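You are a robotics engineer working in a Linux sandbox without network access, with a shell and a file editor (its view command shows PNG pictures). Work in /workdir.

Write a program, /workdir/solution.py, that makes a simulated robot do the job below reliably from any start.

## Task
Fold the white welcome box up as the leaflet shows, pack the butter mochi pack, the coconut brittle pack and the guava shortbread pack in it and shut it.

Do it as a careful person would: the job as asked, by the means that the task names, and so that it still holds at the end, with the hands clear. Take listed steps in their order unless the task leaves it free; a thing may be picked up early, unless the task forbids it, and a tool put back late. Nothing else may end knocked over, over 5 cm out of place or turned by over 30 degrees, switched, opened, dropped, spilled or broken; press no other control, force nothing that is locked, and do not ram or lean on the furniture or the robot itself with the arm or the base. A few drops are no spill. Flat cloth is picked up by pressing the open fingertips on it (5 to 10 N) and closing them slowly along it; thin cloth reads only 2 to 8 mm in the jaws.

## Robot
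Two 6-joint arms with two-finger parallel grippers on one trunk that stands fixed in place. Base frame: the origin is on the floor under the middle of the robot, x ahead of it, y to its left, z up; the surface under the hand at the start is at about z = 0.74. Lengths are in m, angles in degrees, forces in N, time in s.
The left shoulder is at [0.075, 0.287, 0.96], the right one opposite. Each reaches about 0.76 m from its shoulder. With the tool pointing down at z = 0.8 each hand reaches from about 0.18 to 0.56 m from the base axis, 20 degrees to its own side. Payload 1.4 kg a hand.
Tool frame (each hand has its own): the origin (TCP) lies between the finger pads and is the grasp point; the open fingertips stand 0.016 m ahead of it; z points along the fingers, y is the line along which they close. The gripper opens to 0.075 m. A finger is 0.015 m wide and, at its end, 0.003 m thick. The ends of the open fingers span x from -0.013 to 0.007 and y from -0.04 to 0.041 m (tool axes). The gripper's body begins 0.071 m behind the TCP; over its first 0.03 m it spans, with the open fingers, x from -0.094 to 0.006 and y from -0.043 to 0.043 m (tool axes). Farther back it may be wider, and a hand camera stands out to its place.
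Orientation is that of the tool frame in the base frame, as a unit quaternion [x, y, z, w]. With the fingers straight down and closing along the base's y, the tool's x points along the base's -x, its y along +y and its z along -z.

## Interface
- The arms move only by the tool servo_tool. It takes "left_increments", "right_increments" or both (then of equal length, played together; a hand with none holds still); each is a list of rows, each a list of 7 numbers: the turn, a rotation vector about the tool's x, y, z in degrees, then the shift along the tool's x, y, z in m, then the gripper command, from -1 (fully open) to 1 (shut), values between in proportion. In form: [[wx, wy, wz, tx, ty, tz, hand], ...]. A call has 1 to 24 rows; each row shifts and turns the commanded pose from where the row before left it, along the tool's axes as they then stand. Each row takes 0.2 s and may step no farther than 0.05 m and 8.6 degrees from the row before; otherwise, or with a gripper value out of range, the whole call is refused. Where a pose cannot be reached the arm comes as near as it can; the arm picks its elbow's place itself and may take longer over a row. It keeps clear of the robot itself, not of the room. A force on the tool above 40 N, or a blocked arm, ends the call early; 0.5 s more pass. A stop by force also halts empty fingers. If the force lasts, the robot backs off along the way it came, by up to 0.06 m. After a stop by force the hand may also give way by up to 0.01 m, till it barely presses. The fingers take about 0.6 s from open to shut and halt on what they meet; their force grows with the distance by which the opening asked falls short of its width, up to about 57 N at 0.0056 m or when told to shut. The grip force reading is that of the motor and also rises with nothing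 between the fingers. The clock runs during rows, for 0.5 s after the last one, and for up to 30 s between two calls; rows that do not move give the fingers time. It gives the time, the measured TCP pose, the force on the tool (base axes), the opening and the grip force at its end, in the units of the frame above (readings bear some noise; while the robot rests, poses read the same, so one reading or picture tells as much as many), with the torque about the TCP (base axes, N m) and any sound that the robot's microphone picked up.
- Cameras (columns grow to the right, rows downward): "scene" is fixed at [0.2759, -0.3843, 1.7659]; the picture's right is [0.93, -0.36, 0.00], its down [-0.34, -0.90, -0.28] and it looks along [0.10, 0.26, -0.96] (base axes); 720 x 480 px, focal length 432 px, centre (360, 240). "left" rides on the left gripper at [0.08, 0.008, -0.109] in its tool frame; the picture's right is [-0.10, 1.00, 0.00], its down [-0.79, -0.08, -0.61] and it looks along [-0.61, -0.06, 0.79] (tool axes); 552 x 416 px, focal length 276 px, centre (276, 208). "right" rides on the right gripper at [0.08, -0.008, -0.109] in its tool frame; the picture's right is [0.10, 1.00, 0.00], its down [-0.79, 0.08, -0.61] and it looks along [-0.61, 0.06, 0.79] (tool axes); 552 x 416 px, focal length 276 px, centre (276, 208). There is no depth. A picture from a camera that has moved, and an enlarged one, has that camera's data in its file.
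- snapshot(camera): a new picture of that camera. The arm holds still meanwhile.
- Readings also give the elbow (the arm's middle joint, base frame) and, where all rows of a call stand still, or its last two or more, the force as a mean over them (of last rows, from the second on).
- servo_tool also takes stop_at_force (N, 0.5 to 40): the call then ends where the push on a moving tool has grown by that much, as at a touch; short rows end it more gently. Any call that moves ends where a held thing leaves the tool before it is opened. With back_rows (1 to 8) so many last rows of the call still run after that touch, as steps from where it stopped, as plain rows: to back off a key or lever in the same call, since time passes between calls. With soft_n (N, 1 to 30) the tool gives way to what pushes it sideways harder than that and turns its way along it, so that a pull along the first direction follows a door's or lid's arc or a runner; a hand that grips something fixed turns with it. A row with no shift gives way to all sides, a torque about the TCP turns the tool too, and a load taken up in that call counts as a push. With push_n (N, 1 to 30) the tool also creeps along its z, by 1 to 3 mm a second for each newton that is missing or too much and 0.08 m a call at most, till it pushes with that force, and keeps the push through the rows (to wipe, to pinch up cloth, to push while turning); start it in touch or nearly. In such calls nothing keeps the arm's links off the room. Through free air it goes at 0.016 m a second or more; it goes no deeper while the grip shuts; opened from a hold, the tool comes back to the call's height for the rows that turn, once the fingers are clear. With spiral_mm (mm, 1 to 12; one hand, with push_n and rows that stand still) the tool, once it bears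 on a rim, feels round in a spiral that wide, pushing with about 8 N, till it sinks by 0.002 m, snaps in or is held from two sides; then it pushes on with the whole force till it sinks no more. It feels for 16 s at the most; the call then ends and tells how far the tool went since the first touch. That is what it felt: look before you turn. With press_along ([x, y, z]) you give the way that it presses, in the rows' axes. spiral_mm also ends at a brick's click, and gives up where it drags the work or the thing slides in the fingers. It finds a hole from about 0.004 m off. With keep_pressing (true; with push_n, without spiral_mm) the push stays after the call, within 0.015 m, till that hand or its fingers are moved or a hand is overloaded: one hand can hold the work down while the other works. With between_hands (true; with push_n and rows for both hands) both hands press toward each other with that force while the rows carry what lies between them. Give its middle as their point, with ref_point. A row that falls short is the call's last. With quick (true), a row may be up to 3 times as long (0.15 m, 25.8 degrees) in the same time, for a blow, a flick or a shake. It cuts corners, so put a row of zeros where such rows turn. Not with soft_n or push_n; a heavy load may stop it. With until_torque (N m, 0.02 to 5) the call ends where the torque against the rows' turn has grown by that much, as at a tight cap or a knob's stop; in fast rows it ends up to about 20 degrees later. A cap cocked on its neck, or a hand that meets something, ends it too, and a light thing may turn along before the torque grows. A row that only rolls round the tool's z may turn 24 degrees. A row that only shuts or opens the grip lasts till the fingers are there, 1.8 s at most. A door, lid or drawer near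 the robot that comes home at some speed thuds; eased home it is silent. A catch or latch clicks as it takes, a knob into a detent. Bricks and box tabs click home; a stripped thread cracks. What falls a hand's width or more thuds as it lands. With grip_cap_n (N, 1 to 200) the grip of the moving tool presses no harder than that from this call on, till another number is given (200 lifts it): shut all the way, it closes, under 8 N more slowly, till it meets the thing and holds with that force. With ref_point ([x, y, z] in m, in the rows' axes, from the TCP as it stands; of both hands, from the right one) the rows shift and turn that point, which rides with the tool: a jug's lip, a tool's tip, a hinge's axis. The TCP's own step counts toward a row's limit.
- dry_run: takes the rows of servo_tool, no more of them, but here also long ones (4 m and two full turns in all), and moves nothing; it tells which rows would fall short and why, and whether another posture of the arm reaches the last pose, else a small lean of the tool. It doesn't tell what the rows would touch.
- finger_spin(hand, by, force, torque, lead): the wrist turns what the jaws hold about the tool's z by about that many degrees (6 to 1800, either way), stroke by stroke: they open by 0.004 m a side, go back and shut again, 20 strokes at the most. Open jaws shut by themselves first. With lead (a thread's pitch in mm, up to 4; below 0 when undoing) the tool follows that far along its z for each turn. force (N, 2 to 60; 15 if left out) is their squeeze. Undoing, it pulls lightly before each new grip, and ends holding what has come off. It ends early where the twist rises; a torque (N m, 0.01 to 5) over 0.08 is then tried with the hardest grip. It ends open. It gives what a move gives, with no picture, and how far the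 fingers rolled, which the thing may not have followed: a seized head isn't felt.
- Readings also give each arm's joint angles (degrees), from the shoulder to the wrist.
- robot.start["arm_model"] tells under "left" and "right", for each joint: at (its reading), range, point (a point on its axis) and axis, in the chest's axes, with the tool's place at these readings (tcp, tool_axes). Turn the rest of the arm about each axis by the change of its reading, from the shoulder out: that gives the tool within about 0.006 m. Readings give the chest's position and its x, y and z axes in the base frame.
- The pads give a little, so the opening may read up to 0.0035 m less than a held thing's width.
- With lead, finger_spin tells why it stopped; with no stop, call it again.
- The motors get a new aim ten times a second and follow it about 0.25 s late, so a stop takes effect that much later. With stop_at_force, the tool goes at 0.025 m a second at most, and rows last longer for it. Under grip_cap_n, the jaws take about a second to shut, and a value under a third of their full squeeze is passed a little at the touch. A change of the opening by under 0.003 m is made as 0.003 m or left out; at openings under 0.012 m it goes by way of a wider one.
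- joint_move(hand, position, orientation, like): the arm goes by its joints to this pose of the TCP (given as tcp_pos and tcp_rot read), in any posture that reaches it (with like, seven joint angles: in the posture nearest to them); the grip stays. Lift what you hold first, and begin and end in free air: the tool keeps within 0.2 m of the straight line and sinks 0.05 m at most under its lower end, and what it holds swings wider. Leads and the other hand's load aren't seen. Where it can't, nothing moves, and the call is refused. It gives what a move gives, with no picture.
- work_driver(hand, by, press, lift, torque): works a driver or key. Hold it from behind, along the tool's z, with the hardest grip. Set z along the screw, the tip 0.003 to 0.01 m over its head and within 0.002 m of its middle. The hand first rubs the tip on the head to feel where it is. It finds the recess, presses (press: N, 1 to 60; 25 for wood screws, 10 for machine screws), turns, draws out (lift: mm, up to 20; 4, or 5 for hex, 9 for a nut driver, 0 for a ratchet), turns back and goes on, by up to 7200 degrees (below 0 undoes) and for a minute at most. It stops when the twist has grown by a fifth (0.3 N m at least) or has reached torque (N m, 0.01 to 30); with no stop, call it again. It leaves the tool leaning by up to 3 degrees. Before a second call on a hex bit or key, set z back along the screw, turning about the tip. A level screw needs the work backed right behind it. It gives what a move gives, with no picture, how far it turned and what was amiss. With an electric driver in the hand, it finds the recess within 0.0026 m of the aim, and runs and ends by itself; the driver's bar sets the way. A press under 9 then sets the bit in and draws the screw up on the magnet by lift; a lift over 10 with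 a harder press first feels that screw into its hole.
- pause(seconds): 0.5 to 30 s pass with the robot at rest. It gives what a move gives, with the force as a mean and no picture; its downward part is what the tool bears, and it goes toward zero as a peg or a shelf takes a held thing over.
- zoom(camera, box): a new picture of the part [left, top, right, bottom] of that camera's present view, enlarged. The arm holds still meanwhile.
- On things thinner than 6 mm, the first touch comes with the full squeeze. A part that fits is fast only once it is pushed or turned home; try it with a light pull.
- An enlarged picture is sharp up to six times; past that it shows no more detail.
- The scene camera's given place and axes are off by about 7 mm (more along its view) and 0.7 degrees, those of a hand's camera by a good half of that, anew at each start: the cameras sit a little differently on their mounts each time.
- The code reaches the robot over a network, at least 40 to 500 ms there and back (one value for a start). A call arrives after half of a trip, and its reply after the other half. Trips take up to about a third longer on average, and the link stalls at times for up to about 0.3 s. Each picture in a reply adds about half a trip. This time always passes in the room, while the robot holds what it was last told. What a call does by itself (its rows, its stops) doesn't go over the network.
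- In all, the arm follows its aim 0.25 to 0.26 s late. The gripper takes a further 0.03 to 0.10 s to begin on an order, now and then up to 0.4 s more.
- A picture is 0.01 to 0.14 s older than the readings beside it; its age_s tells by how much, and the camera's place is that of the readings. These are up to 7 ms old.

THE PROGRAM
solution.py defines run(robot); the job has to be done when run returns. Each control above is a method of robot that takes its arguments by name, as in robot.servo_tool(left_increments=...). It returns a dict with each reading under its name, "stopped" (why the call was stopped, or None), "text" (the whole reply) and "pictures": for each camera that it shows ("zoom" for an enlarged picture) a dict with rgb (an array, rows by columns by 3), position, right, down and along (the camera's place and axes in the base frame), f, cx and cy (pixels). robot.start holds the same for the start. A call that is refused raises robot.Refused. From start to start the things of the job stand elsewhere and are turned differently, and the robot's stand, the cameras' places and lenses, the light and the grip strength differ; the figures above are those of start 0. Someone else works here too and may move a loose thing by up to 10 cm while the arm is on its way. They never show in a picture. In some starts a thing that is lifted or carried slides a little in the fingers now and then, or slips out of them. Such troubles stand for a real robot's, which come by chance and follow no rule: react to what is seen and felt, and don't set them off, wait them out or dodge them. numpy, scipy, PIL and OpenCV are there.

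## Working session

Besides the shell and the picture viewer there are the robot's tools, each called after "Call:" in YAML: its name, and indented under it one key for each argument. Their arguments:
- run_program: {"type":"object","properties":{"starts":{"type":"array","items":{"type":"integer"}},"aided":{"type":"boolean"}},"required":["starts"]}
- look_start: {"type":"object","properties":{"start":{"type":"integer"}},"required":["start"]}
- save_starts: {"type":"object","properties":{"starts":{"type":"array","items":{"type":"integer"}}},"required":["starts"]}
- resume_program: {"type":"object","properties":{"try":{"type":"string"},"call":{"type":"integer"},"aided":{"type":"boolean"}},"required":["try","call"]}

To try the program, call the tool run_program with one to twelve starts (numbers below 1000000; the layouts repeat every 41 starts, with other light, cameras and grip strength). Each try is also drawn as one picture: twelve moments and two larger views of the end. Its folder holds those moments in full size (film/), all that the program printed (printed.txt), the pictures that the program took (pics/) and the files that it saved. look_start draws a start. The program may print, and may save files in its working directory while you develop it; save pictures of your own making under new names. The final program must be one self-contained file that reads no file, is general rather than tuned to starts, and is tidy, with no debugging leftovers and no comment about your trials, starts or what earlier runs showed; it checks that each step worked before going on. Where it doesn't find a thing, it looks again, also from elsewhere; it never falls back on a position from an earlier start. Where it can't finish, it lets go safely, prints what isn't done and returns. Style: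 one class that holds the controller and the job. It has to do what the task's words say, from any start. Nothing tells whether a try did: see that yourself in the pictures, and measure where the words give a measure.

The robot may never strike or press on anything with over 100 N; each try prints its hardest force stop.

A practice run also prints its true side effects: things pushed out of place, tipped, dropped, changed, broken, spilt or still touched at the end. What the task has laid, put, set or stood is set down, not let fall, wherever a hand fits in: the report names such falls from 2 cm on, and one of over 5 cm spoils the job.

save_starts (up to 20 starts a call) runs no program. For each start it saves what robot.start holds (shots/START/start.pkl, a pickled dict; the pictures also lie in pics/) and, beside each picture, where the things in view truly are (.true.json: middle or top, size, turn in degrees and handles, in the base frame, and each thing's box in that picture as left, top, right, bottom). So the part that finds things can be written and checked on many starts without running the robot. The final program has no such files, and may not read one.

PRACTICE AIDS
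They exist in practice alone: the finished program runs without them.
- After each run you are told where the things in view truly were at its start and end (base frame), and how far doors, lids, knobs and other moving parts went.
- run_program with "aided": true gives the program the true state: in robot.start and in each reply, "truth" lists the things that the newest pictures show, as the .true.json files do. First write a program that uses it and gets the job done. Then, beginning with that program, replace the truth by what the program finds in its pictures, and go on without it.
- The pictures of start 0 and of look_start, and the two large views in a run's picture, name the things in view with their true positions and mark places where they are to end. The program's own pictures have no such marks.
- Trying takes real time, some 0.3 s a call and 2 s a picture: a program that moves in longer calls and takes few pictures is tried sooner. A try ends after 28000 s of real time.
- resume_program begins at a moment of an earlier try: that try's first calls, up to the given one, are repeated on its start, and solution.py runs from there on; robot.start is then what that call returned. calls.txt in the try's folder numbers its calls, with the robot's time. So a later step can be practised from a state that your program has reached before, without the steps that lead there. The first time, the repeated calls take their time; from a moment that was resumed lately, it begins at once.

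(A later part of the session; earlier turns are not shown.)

Call:
run_program:
  starts: [41,43,45,48,49,51,52,55,56,59,60,42]
  aided: true

```text
start 41: the program ran to its end; ended at 1856 s after 1189 calls; force stops 2, the hardest at 43 N; side effects: none; picture: runs/104_start41/film.png
truly, at the start (base frame, m): white welcome box middle [0.503, -0.211, 0.741], turned 170.0 degrees; butter mochi pack middle [0.438, 0.161, 0.751], turned 90.0 degrees; white welcome box inside top [0.503, -0.213, 0.743], turned 170.0 degrees; coconut brittle pack middle [0.566, 0.03, 0.749], turned -109.0 degrees; guava shortbread pack middle [0.418, 0.014, 0.75], turned 0.0 degrees; white welcome box right side middle [0.394, -0.192, 0.741], turned to 0.0 degrees (shut 90.0, open 0.0); white welcome box right back ear middle [0.374, -0.306, 0.741], turned to 0.0 degrees (shut 90.0, open 0.0); white welcome box right front ear middle [0.414, -0.076, 0.741], turned to -0.0 degrees (shut 90.0, open 0.0); white welcome box back wall middle [0.483, -0.325, 0.741], turned to -0.0 degrees (shut 90.0, open 0.0); white welcome box front wall middle [0.523, -0.097, 0.741], turned to -0.0 degrees (shut 90.0, open 0.0); white welcome box wall top middle [0.527, -0.07, 0.741], turned to -0.0 degrees (shut 90.0, open 0.0); white welcome box right lid wing middle [0.364, -0.42, 0.741], turned to 0.0 degrees (shut 90.0, open 0.0); white welcome box inner wall middle [0.532, -0.043, 0.741], turned to 0.0 degrees (shut 90.0, open 0.0); white welcome box left side middle [0.612, -0.23, 0.741], turned to 0.0 degrees (shut 90.0, open 0.0); white welcome box lid middle [0.464, -0.434, 0.741], turned to 0.0 degrees (shut 90.0, open 0.0); white welcome box left back ear middle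 [0.592, -0.343, 0.741], turned to 0.0 degrees (shut 90.0, open 0.0)
truly, at the end (base frame, m): white welcome box middle [0.434, -0.09, 0.741], turned 178.0 degrees; butter mochi pack middle [0.451, -0.046, 0.754], turned 88.0 degrees; white welcome box inside top [0.434, -0.091, 0.743], turned 178.0 degrees; coconut brittle pack middle [0.449, -0.095, 0.752], turned -92.0 degrees; guava shortbread pack middle [0.444, -0.145, 0.753], turned -91.0 degrees; white welcome box right back ear middle [0.373, -0.176, 0.765], turned to 89.5 degrees (shut 90.0, open 0.0); white welcome box back wall middle [0.431, -0.182, 0.766], turned to 87.4 degrees (shut 90.0, open 0.0); white welcome box left back ear middle [0.491, -0.18, 0.765], turned to 89.4 degrees (shut 90.0, open 0.0); white welcome box right lid wing middle [0.353, -0.091, 0.77], turned to 93.8 degrees (shut 90.0, open 0.0); white welcome box right side middle [0.348, -0.087, 0.766], turned to 91.6 degrees (shut 90.0, open 0.0); white welcome box lid middle [0.434, -0.097, 0.788], turned to 93.3 degrees (shut 90.0, open 0.0)
truly, parts that move: white welcome box right side turns from 90 (shut) to 0 (open) degrees: 0 at the start, 0 to 158.6 on the way, 91.6 at the end; white welcome box right back ear turns from 90 (shut) to 0 (open) degrees: 0 at the start, -71.2 to 158.5 on the way, 89.5 at the end; white welcome box right front ear turns from 90 (shut) to 0 (open) degrees: -0 at the start, -71.2 to 153.6 on the way, 89.6 at the end; white welcome box back wall turns from 90 (shut) to 0 (open) degrees: -0 at the start, -0.4 to 90.5 on the way, 87.4 at the end; white welcome box front wall turns from 90 (shut) to 0 (open) degrees: -0 at the start, -0.3 to 91.1 on the way, 89.4 at the end; white welcome box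 wall top turns from 90 (shut) to 0 (open) degrees: -0 at the start, -0 to 98 on the way, 92.5 at the end; white welcome box right lid wing turns from 90 (shut) to 0 (open) degrees: 0 at the start, 0 to 163.5 on the way, 93.8 at the end; white welcome box inner wall turns from 90 (shut) to 0 (open) degrees: 0 at the start, 0 to 112 on the way, 86.6 at the end
find_blank@4 calibrate@38 fold_sides@280 square_sides@387 fold_ears@494 reach_under@521 roll_front@593 pack@727 fold_flap@801 fold_wings@1096 shut@1189
 [1189] t1856 [0.434, -0.09] 178.0  bw=87 fw=89 iw=87 lbe=89 lfe=90 llw=97 ls=90 l=93 lf=86 rbe=90 rfe=90 rlw=94 rs=92 wt=92

start 43: the program ran to its end; ended at 1477 s after 1055 calls; force stops 0; side effects: none; picture: runs/104_start43/film.png
truly, at the start (base frame, m): white welcome box middle [0.478, -0.1, 0.741], turned 169.0 degrees; butter mochi pack middle [0.445, 0.218, 0.751], turned -91.0 degrees; white welcome box inside top [0.478, -0.102, 0.743], turned 169.0 degrees; coconut brittle pack middle [0.611, 0.229, 0.749], turned -109.0 degrees; guava shortbread pack middle [0.529, 0.146, 0.75], turned -87.0 degrees; white welcome box right side middle [0.369, -0.078, 0.741], turned to 0.0 degrees (shut 90.0, open 0.0); white welcome box right back ear middle [0.347, -0.191, 0.741], turned to 0.0 degrees (shut 90.0, open 0.0); white welcome box right front ear middle [0.392, 0.037, 0.741], turned to -0.0 degrees (shut 90.0, open 0.0); white welcome box inner wall middle [0.511, 0.067, 0.741], turned to 0.0 degrees (shut 90.0, open 0.0); white welcome box wall top middle [0.506, 0.041, 0.741], turned to -0.0 degrees (shut 90.0, open 0.0); white welcome box front wall middle [0.501, 0.014, 0.741], turned to -0.0 degrees (shut 90.0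, open 0.0); white welcome box back wall middle [0.455, -0.213, 0.741], turned to -0.0 degrees (shut 90.0, open 0.0); white welcome box right lid wing middle [0.334, -0.305, 0.741], turned to 0.0 degrees (shut 90.0, open 0.0); white welcome box lid middle [0.434, -0.322, 0.741], turned to 0.0 degrees (shut 90.0, open 0.0); white welcome box left side middle [0.587, -0.121, 0.741], turned to 0.0 degrees (shut 90.0, open 0.0); white welcome box left front ear middle [0.609, -0.006, 0.741], turned to -0.0 degrees (shut 90.0, open 0.0)
truly, at the end (base frame, m): white welcome box middle [0.423, -0.098, 0.741], turned 179.0 degrees; butter mochi pack middle [0.429, -0.059, 0.754], turned -91.0 degrees; white welcome box inside top [0.423, -0.1, 0.743], turned 179.0 degrees; coconut brittle pack middle [0.425, -0.112, 0.752], turned -90.0 degrees; guava shortbread pack middle [0.424, 0.052, 0.75], turned -90.0 degrees; white welcome box wall top middle [0.424, -0.01, 0.789], turned to 92.5 degrees (shut 90.0, open 0.0); white welcome box front wall middle [0.424, -0.007, 0.766], turned to 89.4 degrees (shut 90.0, open 0.0); white welcome box inner wall middle [0.424, -0.014, 0.766], turned to 86.7 degrees (shut 90.0, open 0.0); white welcome box right front ear middle [0.368, -0.009, 0.765], turned to 89.6 degrees (shut 90.0, open 0.0); white welcome box right side middle [0.337, -0.097, 0.766], turned to 91.6 degrees (shut 90.0, open 0.0); white welcome box left side middle [0.509, -0.1, 0.766], turned to 90.2 degrees (shut 90.0, open 0.0); white welcome box right lid wing middle [0.319, -0.326, 0.742], turned to 0.0 degrees (shut 90.0, open 0.0); white welcome box left back ear middle [0.481, -0.187, 0.765], turned to 91.5 degrees (shut 90.0, open 0.0); white welcome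 box right back ear middle [0.363, -0.185, 0.765], turned to 90.6 degrees (shut 90.0, open 0.0); white welcome box lid flap middle [0.418, -0.431, 0.742], turned to 0.0 degrees (shut 90.0, open 0.0); white welcome box back wall middle [0.421, -0.214, 0.741], turned to 0.0 degrees (shut 90.0, open 0.0)
truly, parts that move: white welcome box right side turns from 90 (shut) to 0 (open) degrees: 0 at the start, 0 to 159.1 on the way, 91.6 at the end; white welcome box right back ear turns from 90 (shut) to 0 (open) degrees: 0 at the start, -72.8 to 157.8 on the way, 90.6 at the end; white welcome box right front ear turns from 90 (shut) to 0 (open) degrees: -0 at the start, -72.8 to 157.3 on the way, 89.6 at the end; white welcome box inner wall turns from 90 (shut) to 0 (open) degrees: 0 at the start, 0 to 111.9 on the way, 86.7 at the end; white welcome box wall top turns from 90 (shut) to 0 (open) degrees: -0 at the start, -0 to 97.8 on the way, 92.5 at the end; white welcome box front wall turns from 90 (shut) to 0 (open) degrees: -0 at the start, -0 to 90.6 on the way, 89.4 at the end; white welcome box back wall turns from 90 (shut) to 0 (open) degrees: -0 at the start, -0.2 to 7 on the way, 0 at the end; white welcome box right lid wing turns from 90 (shut) to 0 (open) degrees: 0 at the start, 0 to 0 on the way, 0 at the end
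find_blank@4 calibrate@41 fold_sides@295 square_sides@405 fold_ears@511 reach_under@538 roll_front@611 FAIL the guava shortbread pack could not be packed
 [1055] t1477 [0.423, -0.098] 179.0  fw=89 iw=87 lbe=92 lfe=90 ls=90 rbe=91 rfe=90 rs=92 wt=92

start 45: the program ran to its end; ended at 1773 s after 1121 calls; force stops 2, the hardest at 45 N; side effects: none; picture: runs/104_start45/film.png
truly, at the start (base frame, m): white welcome box middle [0.424, -0.199, 0.741], turned 158.0 degrees; butter mochi pack middle [0.304, 0.16, 0.751], turned 85.0 degrees; white welcome box inside top [0.424, -0.201, 0.743], turned 158.0 degrees; coconut brittle pack middle [0.478, 0.074, 0.749], turned -61.0 degrees; guava shortbread pack middle [0.333, 0.06, 0.75], turned -122.0 degrees; white welcome box right side middle [0.322, -0.157, 0.741], turned to 0.0 degrees (shut 90.0, open 0.0); white welcome box right back ear middle [0.279, -0.264, 0.741], turned to 0.0 degrees (shut 90.0, open 0.0); white welcome box right front ear middle [0.367, -0.049, 0.741], turned to -0.0 degrees (shut 90.0, open 0.0); white welcome box back wall middle [0.381, -0.306, 0.741], turned to -0.0 degrees (shut 90.0, open 0.0); white welcome box front wall middle [0.468, -0.092, 0.741], turned to -0.0 degrees (shut 90.0, open 0.0); white welcome box wall top middle [0.479, -0.067, 0.741], turned to -0.0 degrees (shut 90.0, open 0.0); white welcome box right lid wing middle [0.244, -0.374, 0.741], turned to 0.0 degrees (shut 90.0, open 0.0); white welcome box inner wall middle [0.489, -0.042, 0.741], turned to 0.0 degrees (shut 90.0, open 0.0); white welcome box left side middle [0.527, -0.241, 0.741], turned to 0.0 degrees (shut 90.0, open 0.0); white welcome box lid middle [0.339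, -0.409, 0.741], turned to 0.0 degrees (shut 90.0, open 0.0); white welcome box left back ear middle [0.483, -0.348, 0.741], turned to 0.0 degrees (shut 90.0, open 0.0)
truly, at the end (base frame, m): white welcome box middle [0.421, -0.092, 0.741], turned 172.0 degrees; butter mochi pack middle [0.433, -0.05, 0.754], turned -99.0 degrees; white welcome box inside top [0.421, -0.094, 0.743], turned 172.0 degrees; coconut brittle pack middle [0.426, -0.097, 0.752], turned -100.0 degrees; guava shortbread pack middle [0.42, -0.145, 0.753], turned -98.0 degrees; white welcome box right back ear middle [0.35, -0.171, 0.765], turned to 89.5 degrees (shut 90.0, open 0.0); white welcome box back wall middle [0.408, -0.184, 0.766], turned to 87.4 degrees (shut 90.0, open 0.0); white welcome box left back ear middle [0.467, -0.188, 0.765], turned to 89.5 degrees (shut 90.0, open 0.0); red syrup bottle middle [0.51, -0.665, 0.803], turned -94.0 degrees; white welcome box right lid wing middle [0.34, -0.085, 0.77], turned to 91.5 degrees (shut 90.0, open 0.0); white welcome box right side middle [0.336, -0.08, 0.766], turned to 91.6 degrees (shut 90.0, open 0.0); white welcome box lid middle [0.42, -0.099, 0.788], turned to 93.3 degrees (shut 90.0, open 0.0)
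truly, parts that move: white welcome box right side turns from 90 (shut) to 0 (open) degrees: 0 at the start, 0 to 160.4 on the way, 91.6 at the end; white welcome box right back ear turns from 90 (shut) to 0 (open) degrees: 0 at the start, -77.1 to 161.6 on the way, 89.5 at the end; white welcome box right front ear turns from 90 (shut) to 0 (open) degrees: -0 at the start, -77.1 to 155 on the way, 89.6 at the end; white welcome box back wall turns from 90 (shut) to 0 (open) degrees: -0 at the start, -0.4 to 90.6 on the way, 87.4 at the end; white welcome box front wall turns from 90 (shut) to 0 (open) degrees: -0 at the start, -0 to 90.8 on the way, 89.4 at the end; white welcome box wall top turns from 90 (shut) to 0 (open) degrees: -0 at the start, -0 to 97.8 on the way, 92.6 at the end; white welcome box right lid wing turns from 90 (shut) to 0 (open) degrees: 0 at the start, 0 to 166.3 on the way, 91.5 at the end; white welcome box inner wall turns from 90 (shut) to 0 (open) degrees: 0 at the start, 0 to 110.1 on the way, 86.6 at the end
find_blank@4 calibrate@44 fold_sides@280 square_sides@393 fold_ears@501 reach_under@528 roll_front@603 pack@704 fold_flap@777 fold_wings@1029 shut@1121
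 [1121] t1773 [0.421, -0.092] 172.0  bw=87 fw=89 iw=87 lbe=90 lfe=90 llw=95 ls=91 l=93 lf=86 rbe=90 rfe=90 rlw=92 rs=92 wt=93

start 48: the program ran to its end; ended at 831 s after 453 calls; force stops 0; side effects: wb box is still touched; picture: runs/104_start48/film.png
truly, at the start (base frame, m): white welcome box middle [0.433, -0.182, 0.741], turned -157.0 degrees; butter mochi pack middle [0.389, 0.157, 0.751], turned 85.0 degrees; white welcome box inside top [0.433, -0.183, 0.743], turned -157.0 degrees; coconut brittle pack middle [0.534, 0.199, 0.749], turned -95.0 degrees; guava shortbread pack middle [0.563, 0.099, 0.75], turned 105.0 degrees; white welcome box right front ear middle [0.285, -0.116, 0.741], turned to -0.0 degrees (shut 90.0, open 0.0); white welcome box front wall middle [0.388, -0.075, 0.741], turned to -0.0 degrees (shut 90.0, open 0.0); white welcome box wall top middle [0.377, -0.05, 0.741], turned to -0.0 degrees (shut 90.0, open 0.0); white welcome box inner wall middle [0.367, -0.025, 0.741], turned to 0.0 degrees (shut 90.0, open 0.0); white welcome box right side middle [0.331, -0.225, 0.741], turned to 0.0 degrees (shut 90.0, open 0.0); white welcome box left front ear middle [0.489, -0.03, 0.741], turned to -0.0 degrees (shut 90.0, open 0.0); white welcome box left side middle [0.535, -0.139, 0.741], turned to 0.0 degrees (shut 90.0, open 0.0); white welcome box right back ear middle [0.376, -0.331, 0.741], turned to 0.0 degrees (shut 90.0, open 0.0); white welcome box back wall middle [0.478, -0.288, 0.741], turned to -0.0 degrees (shut 90.0, open 0.0); white welcome box left back ear middle [0.579, -0.245, 0.741], turned to 0.0 degrees (shut 90.0, open 0.0); white welcome box right lid wing middle [0.429, -0.432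, 0.741], turned to 0.0 degrees (shut 90.0, open 0.0)
truly, at the end (base frame, m): white welcome box middle [0.423, -0.182, 0.741], turned -178.0 degrees; butter mochi pack middle [0.389, 0.157, 0.751], turned 85.0 degrees; white welcome box inside top [0.423, -0.184, 0.743], turned -178.0 degrees; coconut brittle pack middle [0.534, 0.199, 0.749], turned -95.0 degrees; guava shortbread pack middle [0.563, 0.099, 0.75], turned 105.0 degrees; white welcome box front wall middle [0.419, -0.066, 0.742], turned to 0.1 degrees (shut 90.0, open 0.0); white welcome box right side middle [0.333, -0.185, 0.765], turned to 83.0 degrees (shut 90.0, open 0.0); white welcome box wall top middle [0.418, -0.039, 0.742], turned to -0.1 degrees (shut 90.0, open 0.0); white welcome box left side middle [0.512, -0.179, 0.766], turned to 83.6 degrees (shut 90.0, open 0.0); white welcome box left front ear middle [0.511, -0.062, 0.765], turned to -5.3 degrees (shut 90.0, open 0.0); white welcome box right front ear middle [0.31, -0.076, 0.763], turned to -42.1 degrees (shut 90.0, open 0.0); white welcome box inner wall middle [0.417, -0.012, 0.742], turned to -0.0 degrees (shut 90.0, open 0.0); white welcome box back wall middle [0.427, -0.298, 0.742], turned to 0.0 degrees (shut 90.0, open 0.0); white welcome box right back ear middle [0.319, -0.294, 0.763], turned to -42.2 degrees (shut 90.0, open 0.0); white welcome box left back ear middle [0.518, -0.294, 0.765], turned to -5.3 degrees (shut 90.0, open 0.0); white welcome box lid middle [0.43, -0.408, 0.742], turned to -0.0 degrees (shut 90.0, open 0.0)
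truly, parts that move: white welcome box right front ear turns from 90 (shut) to 0 (open) degrees: -0 at the start, -77.1 to -0 on the way, -42.1 at the end; white welcome box front wall turns from 90 (shut) to 0 (open) degrees: -0 at the start, -0 to 0.3 on the way, 0.1 at the end; white welcome box wall top turns from 90 (shut) to 0 (open) degrees: -0 at the start, -0.1 to -0 on the way, -0.1 at the end; white welcome box inner wall turns from 90 (shut) to 0 (open) degrees: 0 at the start, 0 to 0 on the way, -0 at the end; white welcome box right side turns from 90 (shut) to 0 (open) degrees: 0 at the start, 0 to 160.4 on the way, 83 at the end; white welcome box left front ear turns from 90 (shut) to 0 (open) degrees: -0 at the start, -22.6 to 0.2 on the way, -5.3 at the end; white welcome box left side turns from 90 (shut) to 0 (open) degrees: 0 at the start, 0 to 144.5 on the way, 83.6 at the end; white welcome box right back ear turns from 90 (shut) to 0 (open) degrees: 0 at the start, -77 to 0 on the way, -42.2 at the end
find_blank@4 calibrate@42 fold_sides@329 FAIL the right side would not stand square
 [453] t830 [0.423, -0.182] -178.0  lbe=-5 lfe=-5 ls=84 rbe=-42 rfe=-42 rs=83

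start 49: the program ran to its end; ended at 1684 s after 1119 calls; force stops 0; side effects: none; picture: runs/104_start49/film.png
truly, at the start (base frame, m): white welcome box middle [0.493, -0.238, 0.741], turned 167.0 degrees; butter mochi pack middle [0.378, 0.078, 0.751], turned -99.0 degrees; white welcome box inside top [0.493, -0.24, 0.743], turned 167.0 degrees; coconut brittle pack middle [0.573, 0.08, 0.749], turned 113.0 degrees; guava shortbread pack middle [0.356, -0.004, 0.75], turned -105.0 degrees; white welcome box right side middle [0.385, -0.212, 0.741], turned to 0.0 degrees (shut 90.0, open 0.0); white welcome box right back ear middle [0.359, -0.324, 0.741], turned to 0.0 degrees (shut 90.0, open 0.0); white welcome box right front ear middle [0.413, -0.098, 0.741], turned to -0.0 degrees (shut 90.0, open 0.0); white welcome box back wall middle [0.466, -0.351, 0.741], turned to -0.0 degrees (shut 90.0, open 0.0); white welcome box front wall middle [0.52, -0.125, 0.741], turned to -0.0 degrees (shut 90.0, open 0.0); white welcome box right lid wing middle [0.342, -0.438, 0.741], turned to 0.0 degrees (shut 90.0, open 0.0); white welcome box wall top middle [0.526, -0.099, 0.741], turned to -0.0 degrees (shut 90.0, open 0.0); white welcome box inner wall middle [0.533, -0.073, 0.741], turned to 0.0 degrees (shut 90.0, open 0.0); white welcome box lid middle [0.44, -0.458, 0.741], turned to 0.0 degrees (shut 90.0, open 0.0); white welcome box left side middle [0.601, -0.264, 0.741], turned to 0.0 degrees (shut 90.0, open 0.0); white welcome box left back ear middle [0.574, -0.376, 0.741], turned to 0.0 degrees (shut 90.0, open 0.0)
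truly, at the end (base frame, m): white welcome box middle [0.438, -0.128, 0.741], turned -180.0 degrees; butter mochi pack middle [0.444, -0.088, 0.754], turned -90.0 degrees; white welcome box inside top [0.438, -0.13, 0.743], turned -180.0 degrees; coconut brittle pack middle [0.443, -0.138, 0.752], turned 90.0 degrees; guava shortbread pack middle [0.442, -0.189, 0.753], turned -90.0 degrees; white welcome box right back ear middle [0.379, -0.217, 0.766], turned to 89.4 degrees (shut 90.0, open 0.0); white welcome box back wall middle [0.439, -0.221, 0.766], turned to 87.5 degrees (shut 90.0, open 0.0); white welcome box right lid wing middle [0.358, -0.133, 0.767], turned to 96.0 degrees (shut 90.0, open 0.0); white welcome box right side middle [0.351, -0.129, 0.766], turned to 89.7 degrees (shut 90.0, open 0.0); white welcome box left back ear middle [0.498, -0.216, 0.765], turned to 89.4 degrees (shut 90.0, open 0.0); white welcome box lid middle [0.438, -0.135, 0.786], turned to 94.6 degrees (shut 90.0, open 0.0)
truly, parts that move: white welcome box right side turns from 90 (shut) to 0 (open) degrees: 0 at the start, 0 to 160.9 on the way, 89.7 at the end; white welcome box right back ear turns from 90 (shut) to 0 (open) degrees: 0 at the start, -78.5 to 158.4 on the way, 89.4 at the end; white welcome box right front ear turns from 90 (shut) to 0 (open) degrees: -0 at the start, -78.6 to 152.9 on the way, 89.6 at the end; white welcome box back wall turns from 90 (shut) to 0 (open) degrees: -0 at the start, -0.5 to 90.5 on the way, 87.5 at the end; white welcome box front wall turns from 90 (shut) to 0 (open) degrees: -0 at the start, -0 to 91.1 on the way, 89.4 at the end; white welcome box right lid wing turns from 90 (shut) to 0 (open) degrees: 0 at the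 start, 0 to 168.2 on the way, 96 at the end; white welcome box wall top turns from 90 (shut) to 0 (open) degrees: -0 at the start, -0 to 98.2 on the way, 93.5 at the end; white welcome box inner wall turns from 90 (shut) to 0 (open) degrees: 0 at the start, 0 to 109.5 on the way, 85.7 at the end
find_blank@4 calibrate@40 fold_sides@296 square_sides@385 fold_ears@492 reach_under@519 roll_front@592 pack@720 fold_flap@790 fold_wings@1025 shut@1119
 [1119] t1684 [0.438, -0.128] -180.0  bw=88 fw=89 iw=86 lbe=89 lfe=90 llw=96 ls=90 l=95 lf=85 rbe=89 rfe=90 rlw=96 rs=90 wt=94

start 51: the program ran to its end; ended at 1733 s after 1171 calls; force stops 1, the hardest at 44 N; side effects: none; picture: runs/104_start51/film.png
truly, at the start (base frame, m): white welcome box middle [0.466, -0.078, 0.741], turned -154.0 degrees; butter mochi pack middle [0.423, 0.197, 0.751], turned 60.0 degrees; white welcome box inside top [0.467, -0.079, 0.743], turned -154.0 degrees; coconut brittle pack middle [0.564, 0.231, 0.749], turned 102.0 degrees; guava shortbread pack middle [0.607, 0.129, 0.75], turned -85.0 degrees; white welcome box inner wall middle [0.392, 0.076, 0.741], turned to 0.0 degrees (shut 90.0, open 0.0); white welcome box wall top middle [0.404, 0.051, 0.741], turned to -0.0 degrees (shut 90.0, open 0.0); white welcome box right front ear middle [0.315, -0.02, 0.741], turned to -0.0 degrees (shut 90.0, open 0.0); white welcome box front wall middle [0.416, 0.027, 0.741], turned to -0.0 degrees (shut 90.0, open 0.0); white welcome box right side middle [0.366, -0.126, 0.741], turned to 0.0 degrees (shut 90.0, open 0.0); white welcome box left front ear middle [0.514, 0.076, 0.741], turned to -0.0 degrees (shut 90.0, open 0.0); white welcome box right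 back ear middle [0.416, -0.229, 0.741], turned to 0.0 degrees (shut 90.0, open 0.0); white welcome box back wall middle [0.516, -0.182, 0.741], turned to -0.0 degrees (shut 90.0, open 0.0); white welcome box left side middle [0.566, -0.03, 0.741], turned to 0.0 degrees (shut 90.0, open 0.0); white welcome box right lid wing middle [0.475, -0.328, 0.741], turned to 0.0 degrees (shut 90.0, open 0.0); white welcome box left back ear middle [0.615, -0.134, 0.741], turned to 0.0 degrees (shut 90.0, open 0.0)
truly, at the end (base frame, m): white welcome box middle [0.43, -0.029, 0.741], turned 178.0 degrees; butter mochi pack middle [0.437, 0.015, 0.754], turned 88.0 degrees; white welcome box inside top [0.429, -0.031, 0.743], turned 178.0 degrees; coconut brittle pack middle [0.436, -0.035, 0.752], turned 88.0 degrees; guava shortbread pack middle [0.433, -0.086, 0.753], turned -91.0 degrees; white welcome box right back ear middle [0.367, -0.116, 0.766], turned to 89.4 degrees (shut 90.0, open 0.0); white welcome box back wall middle [0.427, -0.122, 0.766], turned to 87.5 degrees (shut 90.0, open 0.0); white welcome box right front ear middle [0.375, 0.061, 0.766], turned to 89.6 degrees (shut 90.0, open 0.0); red syrup bottle middle [0.61, -0.565, 0.803], turned -94.0 degrees; white welcome box wall top middle [0.432, 0.059, 0.789], turned to 92.3 degrees (shut 90.0, open 0.0); white welcome box left back ear middle [0.486, -0.119, 0.765], turned to 89.5 degrees (shut 90.0, open 0.0); white welcome box front wall middle [0.432, 0.063, 0.766], turned to 89.4 degrees (shut 90.0, open 0.0)
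truly, parts that move: white welcome box inner wall turns from 90 (shut) to 0 (open) degrees: 0 at the start, 0 to 111 on the way, 86.8 at the end; white welcome box wall top turns from 90 (shut) to 0 (open) degrees: -0 at the start, -0 to 97.6 on the way, 92.3 at the end; white welcome box right front ear turns from 90 (shut) to 0 (open) degrees: -0 at the start, -78.2 to 158.5 on the way, 89.6 at the end; white welcome box front wall turns from 90 (shut) to 0 (open) degrees: -0 at the start, -0 to 90.8 on the way, 89.4 at the end; white welcome box right side turns from 90 (shut) to 0 (open) degrees: 0 at the start, 0 to 160.7 on the way, 89.5 at the end; white welcome box left front ear turns from 90 (shut) to 0 (open) degrees: -0 at the start, -69.2 to 158 on the way, 89.6 at the end; white welcome box right back ear turns from 90 (shut) to 0 (open) degrees: 0 at the start, -78.2 to 158.6 on the way, 89.4 at the end; white welcome box back wall turns from 90 (shut) to 0 (open) degrees: -0 at the start, -0.4 to 90.5 on the way, 87.5 at the end
find_blank@4 calibrate@42 fold_sides@355 square_sides@457 fold_ears@565 reach_under@592 roll_front@665 pack@782 fold_flap@854 fold_wings@1078 shut@1171
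 [1171] t1733 [0.43, -0.029] 178.0  bw=88 fw=89 iw=87 lbe=90 lfe=90 llw=91 ls=91 l=94 lf=86 rbe=89 rfe=90 rlw=88 rs=90 wt=92

start 52: the program ran to its end; ended at 161 s after 56 calls; force stops 0; side effects: none; picture: runs/104_start52/film.png
truly, at the start (base frame, m): white welcome box middle [0.452, -0.168, 0.741], turned 175.0 degrees; butter mochi pack middle [0.276, 0.094, 0.751], turned 176.0 degrees; white welcome box inside top [0.452, -0.17, 0.743], turned 175.0 degrees; coconut brittle pack middle [0.421, 0.2, 0.749], turned 88.0 degrees; guava shortbread pack middle [0.383, 0.111, 0.75], turned -101.0 degrees; white welcome box right side middle [0.341, -0.16, 0.741], turned to 0.0 degrees (shut 90.0, open 0.0); white welcome box right front ear middle [0.351, -0.042, 0.741], turned to -0.0 degrees (shut 90.0, open 0.0); white welcome box right back ear middle [0.333, -0.274, 0.741], turned to 0.0 degrees (shut 90.0, open 0.0); white welcome box front wall middle [0.461, -0.053, 0.741], turned to -0.0 degrees (shut 90.0, open 0.0); white welcome box wall top middle [0.463, -0.026, 0.741], turned to -0.0 degrees (shut 90.0, open 0.0); white welcome box inner wall middle [0.465, 0.001, 0.741], turned to 0.0 degrees (shut 90.0, open 0.0); white welcome box back wall middle [0.443, -0.284, 0.741], turned to -0.0 degrees (shut 90.0, open 0.0); white welcome box left side middle [0.562, -0.177, 0.741], turned to 0.0 degrees (shut 90.0, open 0.0); white welcome box left front ear middle [0.571, -0.06, 0.741], turned to -0.0 degrees (shut 90.0, open 0.0); white welcome box right lid wing middle [0.333, -0.389, 0.741], turned to 0.0 degrees (shut 90.0, open 0.0); white welcome box left back ear middle [0.553, -0.292, 0.741], turned to 0.0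 degrees (shut 90.0, open 0.0)
truly, at the end (base frame, m): white welcome box middle [0.452, -0.168, 0.741], turned 175.0 degrees; butter mochi pack middle [0.276, 0.094, 0.751], turned 176.0 degrees; white welcome box inside top [0.452, -0.17, 0.743], turned 175.0 degrees; coconut brittle pack middle [0.421, 0.2, 0.749], turned 88.0 degrees; guava shortbread pack middle [0.383, 0.111, 0.75], turned -101.0 degrees; white welcome box right lid wing middle [0.333, -0.389, 0.741], turned to 0.0 degrees (shut 90.0, open 0.0); white welcome box right back ear middle [0.333, -0.274, 0.741], turned to 0.0 degrees (shut 90.0, open 0.0); white welcome box lid middle [0.434, -0.394, 0.741], turned to 0.0 degrees (shut 90.0, open 0.0); white welcome box lid flap middle [0.426, -0.499, 0.741], turned to 0.0 degrees (shut 90.0, open 0.0); white welcome box back wall middle [0.443, -0.284, 0.741], turned to -0.0 degrees (shut 90.0, open 0.0); white welcome box left lid wing middle [0.534, -0.405, 0.741], turned to 0.0 degrees (shut 90.0, open 0.0); red syrup bottle middle [0.51, -0.615, 0.803], turned -94.0 degrees; white welcome box right side middle [0.341, -0.16, 0.741], turned to 0.0 degrees (shut 90.0, open 0.0); white welcome box left back ear middle [0.553, -0.292, 0.741], turned to 0.0 degrees (shut 90.0, open 0.0); blue syrup bottle middle [0.51, -0.697, 0.803], turned -87.0 degrees
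truly, parts that move: white welcome box right side turns from 90 (shut) to 0 (open) degrees: 0 at the start, 0 to 0 on the way, 0 at the end; white welcome box right front ear turns from 90 (shut) to 0 (open) degrees: -0 at the start, -0 to -0 on the way, -0 at the end; white welcome box right back ear turns from 90 (shut) to 0 (open) degrees: 0 at the start, 0 to 0 on the way, 0 at the end; white welcome box front wall turns from 90 (shut) to 0 (open) degrees: -0 at the start, -0 to -0 on the way, -0 at the end; white welcome box wall top turns from 90 (shut) to 0 (open) degrees: -0 at the start, -0 to -0 on the way, -0 at the end; white welcome box inner wall turns from 90 (shut) to 0 (open) degrees: 0 at the start, 0 to 0 on the way, 0 at the end; white welcome box back wall turns from 90 (shut) to 0 (open) degrees: -0 at the start, -0 to -0 on the way, -0 at the end; white welcome box left side turns from 90 (shut) to 0 (open) degrees: 0 at the start, 0 to 0 on the way, 0 at the end
find_blank@4 calibrate@42 FAIL the butter mochi pack is not to be seen
 [56] t160 [0.452, -0.168] 175.0

start 55: the program ran to its end; ended at 1881 s after 1204 calls; force stops 1, the hardest at 46 N; side effects: none; picture: runs/104_start55/film.png
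truly, at the start (base frame, m): white welcome box middle [0.492, -0.24, 0.741], turned 152.0 degrees; butter mochi pack middle [0.403, 0.119, 0.751], turned -93.0 degrees; white welcome box inside top [0.491, -0.241, 0.743], turned 152.0 degrees; coconut brittle pack middle [0.598, 0.014, 0.749], turned -116.0 degrees; guava shortbread pack middle [0.443, 0.018, 0.75], turned 117.0 degrees; white welcome box right back ear middle [0.34, -0.288, 0.741], turned to 0.0 degrees (shut 90.0, open 0.0); white welcome box right front ear middle [0.451, -0.084, 0.741], turned to -0.0 degrees (shut 90.0, open 0.0); white welcome box right side middle [0.395, -0.187, 0.741], turned to 0.0 degrees (shut 90.0, open 0.0); white welcome box right lid wing middle [0.295, -0.394, 0.741], turned to 0.0 degrees (shut 90.0, open 0.0); white welcome box back wall middle [0.437, -0.341, 0.741], turned to -0.0 degrees (shut 90.0, open 0.0); white welcome box lid middle [0.385, -0.439, 0.741], turned to 0.0 degrees (shut 90.0, open 0.0); white welcome box inner wall middle [0.573, -0.09, 0.741], turned to 0.0 degrees (shut 90.0, open 0.0); white welcome box wall top middle [0.56, -0.114, 0.741], turned to -0.0 degrees (shut 90.0, open 0.0); white welcome box front wall middle [0.547, -0.138, 0.741], turned to -0.0 degrees (shut 90.0, open 0.0); white welcome box left back ear middle [0.535, -0.393, 0.741], turned to 0.0 degrees (shut 90.0, open 0.0); white welcome box left side middle [0.59, -0.292, 0.741], turned to 0.0 degrees (shut 90.0, open 0.0)
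truly, at the end (base frame, m): white welcome box middle [0.43, -0.126, 0.741], turned 171.0 degrees; butter mochi pack middle [0.449, -0.086, 0.754], turned 81.0 degrees; white welcome box inside top [0.429, -0.128, 0.743], turned 171.0 degrees; coconut brittle pack middle [0.438, -0.134, 0.752], turned -99.0 degrees; guava shortbread pack middle [0.423, -0.181, 0.753], turned 82.0 degrees; white welcome box right back ear middle [0.358, -0.205, 0.765], turned to 89.5 degrees (shut 90.0, open 0.0); white welcome box back wall middle [0.416, -0.218, 0.766], turned to 87.5 degrees (shut 90.0, open 0.0); white welcome box left back ear middle [0.475, -0.223, 0.765], turned to 89.4 degrees (shut 90.0, open 0.0); white welcome box right lid wing middle [0.35, -0.118, 0.769], turned to 96.5 degrees (shut 90.0, open 0.0); white welcome box lid middle [0.429, -0.133, 0.788], turned to 93.8 degrees (shut 90.0, open 0.0); white welcome box right side middle [0.345, -0.113, 0.766], turned to 91.6 degrees (shut 90.0, open 0.0); white welcome box left lid wing middle [0.507, -0.142, 0.769], turned to 98.3 degrees (shut 90.0, open 0.0); white welcome box left side middle [0.515, -0.139, 0.766], turned to 90.2 degrees (shut 90.0, open 0.0); white welcome box wall top middle [0.443, -0.039, 0.789], turned to 93.0 degrees (shut 90.0, open 0.0); white welcome box right front ear middle [0.387, -0.03, 0.765], turned to 89.6 degrees (shut 90.0, open 0.0); white welcome box lid flap middle [0.442, -0.047, 0.766], turned to 85.9 degrees (shut 90.0, open 0.0)
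truly, parts that move: white welcome box right back ear turns from 90 (shut) to 0 (open) degrees: 0 at the start, -76.2 to 158.3 on the way, 89.5 at the end; white welcome box right front ear turns from 90 (shut) to 0 (open) degrees: -0 at the start, -76.2 to 154.7 on the way, 89.6 at the end; white welcome box right side turns from 90 (shut) to 0 (open) degrees: 0 at the start, 0 to 160.1 on the way, 91.6 at the end; white welcome box right lid wing turns from 90 (shut) to 0 (open) degrees: 0 at the start, 0 to 164.4 on the way, 96.5 at the end; white welcome box back wall turns from 90 (shut) to 0 (open) degrees: -0 at the start, -0.3 to 90.5 on the way, 87.5 at the end; white welcome box lid turns from 90 (shut) to 0 (open) degrees: 0 at the start, -1.3 to 93.8 on the way, 93.8 at the end; white welcome box inner wall turns from 90 (shut) to 0 (open) degrees: 0 at the start, 0 to 110.4 on the way, 86.1 at the end; white welcome box wall top turns from 90 (shut) to 0 (open) degrees: -0 at the start, -0 to 98.1 on the way, 93 at the end
find_blank@4 calibrate@38 fold_sides@337 square_sides@444 fold_ears@552 reach_under@579 roll_front@648 pack@761 fold_flap@834 fold_wings@1111 shut@1204
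 [1204] t1880 [0.43, -0.126] 171.0  bw=88 fw=89 iw=86 lbe=89 lfe=90 llw=98 ls=90 l=94 lf=86 rbe=90 rfe=90 rlw=96 rs=92 wt=93

start 56: the program ran to its end; ended at 145 s after 57 calls; force stops 0; side effects: none; picture: runs/104_start56/film.png
truly, at the start (base frame, m): white welcome box middle [0.379, -0.133, 0.741], turned -174.0 degrees; butter mochi pack middle [0.296, 0.124, 0.751], turned -60.0 degrees; white welcome box inside top [0.379, -0.135, 0.743], turned -174.0 degrees; coconut brittle pack middle [0.488, 0.18, 0.749], turned -93.0 degrees; guava shortbread pack middle [0.526, 0.082, 0.75], turned -81.0 degrees; white welcome box right side middle [0.269, -0.144, 0.741], turned to 0.0 degrees (shut 90.0, open 0.0); white welcome box right front ear middle [0.257, -0.027, 0.741], turned to -0.0 degrees (shut 90.0, open 0.0); white welcome box front wall middle [0.367, -0.018, 0.741], turned to -0.0 degrees (shut 90.0, open 0.0); white welcome box wall top middle [0.364, 0.009, 0.741], turned to -0.0 degrees (shut 90.0, open 0.0); white welcome box inner wall middle [0.361, 0.036, 0.741], turned to 0.0 degrees (shut 90.0, open 0.0); white welcome box right back ear middle [0.28, -0.259, 0.741], turned to 0.0 degrees (shut 90.0, open 0.0); white welcome box back wall middle [0.39, -0.248, 0.741], turned to -0.0 degrees (shut 90.0, open 0.0); white welcome box left side middle [0.489, -0.122, 0.741], turned to 0.0 degrees (shut 90.0, open 0.0); white welcome box left front ear middle [0.477, -0.005, 0.741], turned to -0.0 degrees (shut 90.0, open 0.0); white welcome box left back ear middle [0.5, -0.236, 0.741], turned to 0.0 degrees (shut 90.0, open 0.0); white welcome box lid middle [0.402, -0.358, 0.741], turned to 0.0 degrees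 (shut 90.0, open 0.0)
truly, at the end (base frame, m): white welcome box middle [0.379, -0.133, 0.741], turned -174.0 degrees; butter mochi pack middle [0.296, 0.124, 0.751], turned -60.0 degrees; white welcome box inside top [0.379, -0.135, 0.743], turned -174.0 degrees; coconut brittle pack middle [0.488, 0.18, 0.749], turned -93.0 degrees; guava shortbread pack middle [0.526, 0.082, 0.75], turned -81.0 degrees; white welcome box right lid wing middle [0.302, -0.372, 0.741], turned to 0.0 degrees (shut 90.0, open 0.0); white welcome box right back ear middle [0.28, -0.259, 0.741], turned to 0.0 degrees (shut 90.0, open 0.0); white welcome box lid middle [0.402, -0.358, 0.741], turned to 0.0 degrees (shut 90.0, open 0.0); white welcome box lid flap middle [0.412, -0.464, 0.741], turned to 0.0 degrees (shut 90.0, open 0.0); white welcome box back wall middle [0.39, -0.248, 0.741], turned to -0.0 degrees (shut 90.0, open 0.0); white welcome box left lid wing middle [0.502, -0.351, 0.741], turned to 0.0 degrees (shut 90.0, open 0.0); white welcome box right side middle [0.269, -0.144, 0.741], turned to 0.0 degrees (shut 90.0, open 0.0); red syrup bottle middle [0.51, -0.615, 0.803], turned -94.0 degrees; white welcome box left back ear middle [0.5, -0.236, 0.741], turned to 0.0 degrees (shut 90.0, open 0.0); blue syrup bottle middle [0.51, -0.697, 0.803], turned -87.0 degrees; white welcome box left side middle [0.489, -0.122, 0.741], turned to 0.0 degrees (shut 90.0, open 0.0)
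truly, parts that move: white welcome box right side turns from 90 (shut) to 0 (open) degrees: 0 at the start, 0 to 0 on the way, 0 at the end; white welcome box right front ear turns from 90 (shut) to 0 (open) degrees: -0 at the start, -0 to -0 on the way, -0 at the end; white welcome box front wall turns from 90 (shut) to 0 (open) degrees: -0 at the start, -0 to -0 on the way, -0 at the end; white welcome box wall top turns from 90 (shut) to 0 (open) degrees: -0 at the start, -0 to -0 on the way, -0 at the end; white welcome box inner wall turns from 90 (shut) to 0 (open) degrees: 0 at the start, 0 to 0 on the way, 0 at the end; white welcome box right back ear turns from 90 (shut) to 0 (open) degrees: 0 at the start, 0 to 0 on the way, 0 at the end; white welcome box back wall turns from 90 (shut) to 0 (open) degrees: -0 at the start, -0 to -0 on the way, -0 at the end; white welcome box left side turns from 90 (shut) to 0 (open) degrees: 0 at the start, 0 to 0 on the way, 0 at the end
find_blank@4 calibrate@43 FAIL the butter mochi pack is not to be seen
 [57] t145 [0.379, -0.133] -174.0

start 59: the program ran to its end; ended at 1748 s after 1119 calls; force stops 1, the hardest at 48 N; side effects: none; picture: runs/104_start59/film.png
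truly, at the start (base frame, m): white welcome box middle [0.485, -0.26, 0.741], turned 156.0 degrees; butter mochi pack middle [0.436, 0.08, 0.751], turned -96.0 degrees; white welcome box inside top [0.484, -0.262, 0.743], turned 156.0 degrees; coconut brittle pack middle [0.638, 0.009, 0.749], turned 23.0 degrees; guava shortbread pack middle [0.444, -0.002, 0.75], turned 90.0 degrees; white welcome box right back ear middle [0.337, -0.32, 0.741], turned to 0.0 degrees (shut 90.0, open 0.0); white welcome box right side middle [0.384, -0.215, 0.741], turned to 0.0 degrees (shut 90.0, open 0.0); white welcome box back wall middle [0.437, -0.366, 0.741], turned to -0.0 degrees (shut 90.0, open 0.0); white welcome box right lid wing middle [0.299, -0.428, 0.741], turned to 0.0 degrees (shut 90.0, open 0.0); white welcome box right front ear middle [0.432, -0.108, 0.741], turned to -0.0 degrees (shut 90.0, open 0.0); white welcome box lid middle [0.392, -0.467, 0.741], turned to 0.0 degrees (shut 90.0, open 0.0); white welcome box front wall middle [0.532, -0.155, 0.741], turned to -0.0 degrees (shut 90.0, open 0.0); white welcome box wall top middle [0.543, -0.13, 0.741], turned to -0.0 degrees (shut 90.0, open 0.0); white welcome box left back ear middle [0.538, -0.411, 0.741], turned to 0.0 degrees (shut 90.0, open 0.0); white welcome box left side middle [0.585, -0.306, 0.741], turned to 0.0 degrees (shut 90.0, open 0.0); white welcome box inner wall middle [0.554, -0.105, 0.741], turned to 0.0 degrees (shut 90.0, open 0.0)
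truly, at the end (base frame, m): white welcome box middle [0.441, -0.128, 0.741], turned 173.0 degrees; butter mochi pack middle [0.452, -0.086, 0.754], turned -97.0 degrees; white welcome box inside top [0.441, -0.129, 0.743], turned 173.0 degrees; coconut brittle pack middle [0.447, -0.137, 0.752], turned 83.0 degrees; guava shortbread pack middle [0.439, -0.189, 0.753], turned 82.0 degrees; white welcome box right back ear middle [0.372, -0.208, 0.765], turned to 89.5 degrees (shut 90.0, open 0.0); white welcome box back wall middle [0.43, -0.22, 0.766], turned to 87.4 degrees (shut 90.0, open 0.0); white welcome box left back ear middle [0.489, -0.223, 0.765], turned to 89.5 degrees (shut 90.0, open 0.0); white welcome box right lid wing middle [0.36, -0.122, 0.77], turned to 93.2 degrees (shut 90.0, open 0.0); white welcome box right side middle [0.356, -0.117, 0.766], turned to 91.6 degrees (shut 90.0, open 0.0); white welcome box lid middle [0.44, -0.135, 0.789], turned to 92.9 degrees (shut 90.0, open 0.0); white welcome box left lid wing middle [0.519, -0.141, 0.77], turned to 98.6 degrees (shut 90.0, open 0.0); white welcome box left side middle [0.527, -0.138, 0.766], turned to 91.6 degrees (shut 90.0, open 0.0)
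truly, parts that move: white welcome box right back ear turns from 90 (shut) to 0 (open) degrees: 0 at the start, -76.5 to 156.5 on the way, 89.5 at the end; white welcome box right side turns from 90 (shut) to 0 (open) degrees: 0 at the start, 0 to 160.2 on the way, 91.6 at the end; white welcome box back wall turns from 90 (shut) to 0 (open) degrees: -0 at the start, -0.3 to 90.5 on the way, 87.4 at the end; white welcome box right lid wing turns from 90 (shut) to 0 (open) degrees: 0 at the start, 0 to 163 on the way, 93.2 at the end; white welcome box right front ear turns from 90 (shut) to 0 (open) degrees: -0 at the start, -76.6 to 155 on the way, 89.6 at the end; white welcome box lid turns from 90 (shut) to 0 (open) degrees: 0 at the start, -1.1 to 92.9 on the way, 92.9 at the end; white welcome box front wall turns from 90 (shut) to 0 (open) degrees: -0 at the start, -0.2 to 90.8 on the way, 89.4 at the end; white welcome box wall top turns from 90 (shut) to 0 (open) degrees: -0 at the start, -0 to 97.6 on the way, 92.9 at the end
find_blank@4 calibrate@38 fold_sides@286 square_sides@378 fold_ears@481 reach_under@508 roll_front@581 pack@693 fold_flap@766 fold_wings@1026 shut@1119
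 [1119] t1748 [0.441, -0.128] 173.0  bw=87 fw=89 iw=86 lbe=90 lfe=90 llw=99 ls=92 l=93 lf=87 rbe=90 rfe=90 rlw=93 rs=92 wt=93

start 60: the program ran to its end; ended at 1814 s after 1101 calls; force stops 0; side effects: none; picture: runs/104_start60/film.png
truly, at the start (base frame, m): white welcome box middle [0.424, -0.077, 0.741], turned -165.0 degrees; butter mochi pack middle [0.336, 0.244, 0.751], turned -109.0 degrees; white welcome box inside top [0.424, -0.078, 0.743], turned -165.0 degrees; coconut brittle pack middle [0.468, 0.259, 0.749], turned 150.0 degrees; guava shortbread pack middle [0.439, 0.164, 0.75], turned 90.0 degrees; white welcome box right side middle [0.317, -0.105, 0.741], turned to 0.0 degrees (shut 90.0, open 0.0); white welcome box right front ear middle [0.287, 0.009, 0.741], turned to -0.0 degrees (shut 90.0, open 0.0); white welcome box front wall middle [0.394, 0.035, 0.741], turned to -0.0 degrees (shut 90.0, open 0.0); white welcome box wall top middle [0.387, 0.062, 0.741], turned to -0.0 degrees (shut 90.0, open 0.0); white welcome box right back ear middle [0.346, -0.216, 0.741], turned to 0.0 degrees (shut 90.0, open 0.0); white welcome box inner wall middle [0.381, 0.088, 0.741], turned to 0.0 degrees (shut 90.0, open 0.0); white welcome box back wall middle [0.453, -0.189, 0.741], turned to -0.0 degrees (shut 90.0, open 0.0); white welcome box left side middle [0.531, -0.049, 0.741], turned to 0.0 degrees (shut 90.0, open 0.0); white welcome box left front ear middle [0.501, 0.065, 0.741], turned to -0.0 degrees (shut 90.0, open 0.0); white welcome box left back ear middle [0.56, -0.16, 0.741], turned to 0.0 degrees (shut 90.0, open 0.0); white welcome box right lid wing middle [0.384, -0.324, 0.741], turned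 to 0.0 degrees (shut 90.0, open 0.0)
truly, at the end (base frame, m): white welcome box middle [0.441, -0.024, 0.741], turned 179.0 degrees; butter mochi pack middle [0.447, 0.018, 0.754], turned -92.0 degrees; white welcome box inside top [0.441, -0.026, 0.743], turned 179.0 degrees; coconut brittle pack middle [0.448, -0.035, 0.752], turned 90.0 degrees; guava shortbread pack middle [0.447, -0.086, 0.753], turned 89.0 degrees; red syrup bottle middle [0.56, -0.515, 0.803], turned -94.0 degrees; blue syrup bottle middle [0.56, -0.597, 0.803], turned -87.0 degrees; white welcome box right back ear middle [0.38, -0.112, 0.766], turned to 89.5 degrees (shut 90.0, open 0.0); white welcome box right front ear middle [0.385, 0.065, 0.766], turned to 89.6 degrees (shut 90.0, open 0.0); white welcome box back wall middle [0.439, -0.117, 0.766], turned to 87.3 degrees (shut 90.0, open 0.0); white welcome box wall top middle [0.442, 0.064, 0.789], turned to 93.2 degrees (shut 90.0, open 0.0); white welcome box front wall middle [0.442, 0.067, 0.766], turned to 89.4 degrees (shut 90.0, open 0.0); white welcome box inner wall middle [0.442, 0.06, 0.765], turned to 86.0 degrees (shut 90.0, open 0.0); yellow syrup bottle middle [0.56, -0.679, 0.803], turned -84.0 degrees; white welcome box lid flap middle [0.442, 0.056, 0.771], turned to 87.1 degrees (shut 90.0, open 0.0)
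truly, parts that move: white welcome box right side turns from 90 (shut) to 0 (open) degrees: 0 at the start, 0 to 160.8 on the way, 89.7 at the end; white welcome box right front ear turns from 90 (shut) to 0 (open) degrees: -0 at the start, -78.3 to 154.6 on the way, 89.6 at the end; white welcome box front wall turns from 90 (shut) to 0 (open) degrees: -0 at the start, -0 to 90.8 on the way, 89.4 at the end; white welcome box wall top turns from 90 (shut) to 0 (open) degrees: -0 at the start, -0 to 97.6 on the way, 93.2 at the end; white welcome box right back ear turns from 90 (shut) to 0 (open) degrees: 0 at the start, -78.3 to 158.5 on the way, 89.5 at the end; white welcome box inner wall turns from 90 (shut) to 0 (open) degrees: 0 at the start, 0 to 109.3 on the way, 86 at the end; white welcome box back wall turns from 90 (shut) to 0 (open) degrees: -0 at the start, -0.9 to 90.6 on the way, 87.3 at the end; white welcome box left side turns from 90 (shut) to 0 (open) degrees: 0 at the start, 0 to 159.2 on the way, 91.2 at the end
find_blank@4 calibrate@41 fold_sides@285 square_sides@389 fold_ears@494 reach_under@523 roll_front@595 pack@708 fold_flap@782 fold_wings@1008 shut@1101
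 [1101] t1813 [0.441, -0.024] 179.0  bw=87 fw=89 iw=86 lbe=90 lfe=90 llw=95 ls=91 l=92 lf=87 rbe=90 rfe=90 rlw=88 rs=90 wt=93

start 42: the program ran to its end; ended at 1885 s after 1298 calls; force stops 0; side effects: none; picture: runs/104_start42/film.png
truly, at the start (base frame, m): white welcome box middle [0.462, -0.087, 0.741], turned 145.0 degrees; butter mochi pack middle [0.425, 0.216, 0.751], turned -94.0 degrees; white welcome box inside top [0.461, -0.088, 0.743], turned 145.0 degrees; coconut brittle pack middle [0.582, 0.191, 0.749], turned 171.0 degrees; guava shortbread pack middle [0.419, 0.141, 0.75], turned -91.0 degrees; white welcome box right front ear middle [0.438, 0.073, 0.741], turned to -0.0 degrees (shut 90.0, open 0.0); white welcome box right back ear middle [0.306, -0.119, 0.741], turned to 0.0 degrees (shut 90.0, open 0.0); white welcome box right lid wing middle [0.249, -0.218, 0.741], turned to 0.0 degrees (shut 90.0, open 0.0); white welcome box right side middle [0.371, -0.024, 0.741], turned to 0.0 degrees (shut 90.0, open 0.0); white welcome box back wall middle [0.397, -0.182, 0.741], turned to -0.0 degrees (shut 90.0, open 0.0); white welcome box wall top middle [0.544, 0.031, 0.741], turned to -0.0 degrees (shut 90.0, open 0.0); white welcome box inner wall middle [0.559, 0.053, 0.741], turned to 0.0 degrees (shut 90.0, open 0.0); white welcome box front wall middle [0.528, 0.008, 0.741], turned to -0.0 degrees (shut 90.0, open 0.0); white welcome box lid middle [0.334, -0.273, 0.741], turned to 0.0 degrees (shut 90.0, open 0.0); white welcome box lid flap middle [0.274, -0.36, 0.741], turned to 0.0 degrees (shut 90.0, open 0.0); white welcome box left back ear middle [0.488, -0.245, 0.741], turned to 0.0 degrees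 (shut 90.0, open 0.0)
truly, at the end (base frame, m): white welcome box middle [0.441, -0.081, 0.741], turned -178.0 degrees; butter mochi pack middle [0.442, -0.038, 0.754], turned -88.0 degrees; white welcome box inside top [0.441, -0.083, 0.743], turned -178.0 degrees; coconut brittle pack middle [0.442, -0.088, 0.752], turned 92.0 degrees; guava shortbread pack middle [0.443, -0.14, 0.753], turned -89.0 degrees; white welcome box right back ear middle [0.384, -0.171, 0.766], turned to 89.4 degrees (shut 90.0, open 0.0); white welcome box back wall middle [0.444, -0.174, 0.766], turned to 87.5 degrees (shut 90.0, open 0.0); red syrup bottle middle [0.56, -0.565, 0.803], turned -94.0 degrees; white welcome box right lid wing middle [0.361, -0.088, 0.769], turned to 96.7 degrees (shut 90.0, open 0.0); white welcome box right side middle [0.354, -0.084, 0.766], turned to 89.4 degrees (shut 90.0, open 0.0); white welcome box left back ear middle [0.502, -0.168, 0.765], turned to 89.5 degrees (shut 90.0, open 0.0); white welcome box lid middle [0.441, -0.088, 0.788], turned to 93.4 degrees (shut 90.0, open 0.0); blue syrup bottle middle [0.56, -0.647, 0.803], turned -87.0 degrees
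truly, parts that move: white welcome box right front ear turns from 90 (shut) to 0 (open) degrees: -0 at the start, -73.7 to 156.3 on the way, 89.6 at the end; white welcome box right back ear turns from 90 (shut) to 0 (open) degrees: 0 at the start, -73.7 to 158.3 on the way, 89.4 at the end; white welcome box right lid wing turns from 90 (shut) to 0 (open) degrees: 0 at the start, 0 to 168 on the way, 96.7 at the end; white welcome box right side turns from 90 (shut) to 0 (open) degrees: 0 at the start, 0 to 159.3 on the way, 89.4 at the end; white welcome box back wall turns from 90 (shut) to 0 (open) degrees: -0 at the start, -0.8 to 90.5 on the way, 87.5 at the end; white welcome box wall top turns from 90 (shut) to 0 (open) degrees: -0 at the start, -0 to 97.5 on the way, 91.9 at the end; white welcome box inner wall turns from 90 (shut) to 0 (open) degrees: 0 at the start, 0 to 109.6 on the way, 87.2 at the end; white welcome box front wall turns from 90 (shut) to 0 (open) degrees: -0 at the start, -0 to 90.9 on the way, 89.4 at the end
find_blank@4 calibrate@39 fold_sides@301 square_sides@404 fold_ears@515 reach_under@542 roll_front@618 pack@750 fold_flap@859 fold_wings@1189 shut@1298
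 [1298] t1885 [0.441, -0.081] -178.0  bw=88 fw=89 iw=87 lbe=90 lfe=90 llw=95 ls=91 l=93 lf=86 rbe=89 rfe=90 rlw=97 rs=89 wt=92
```

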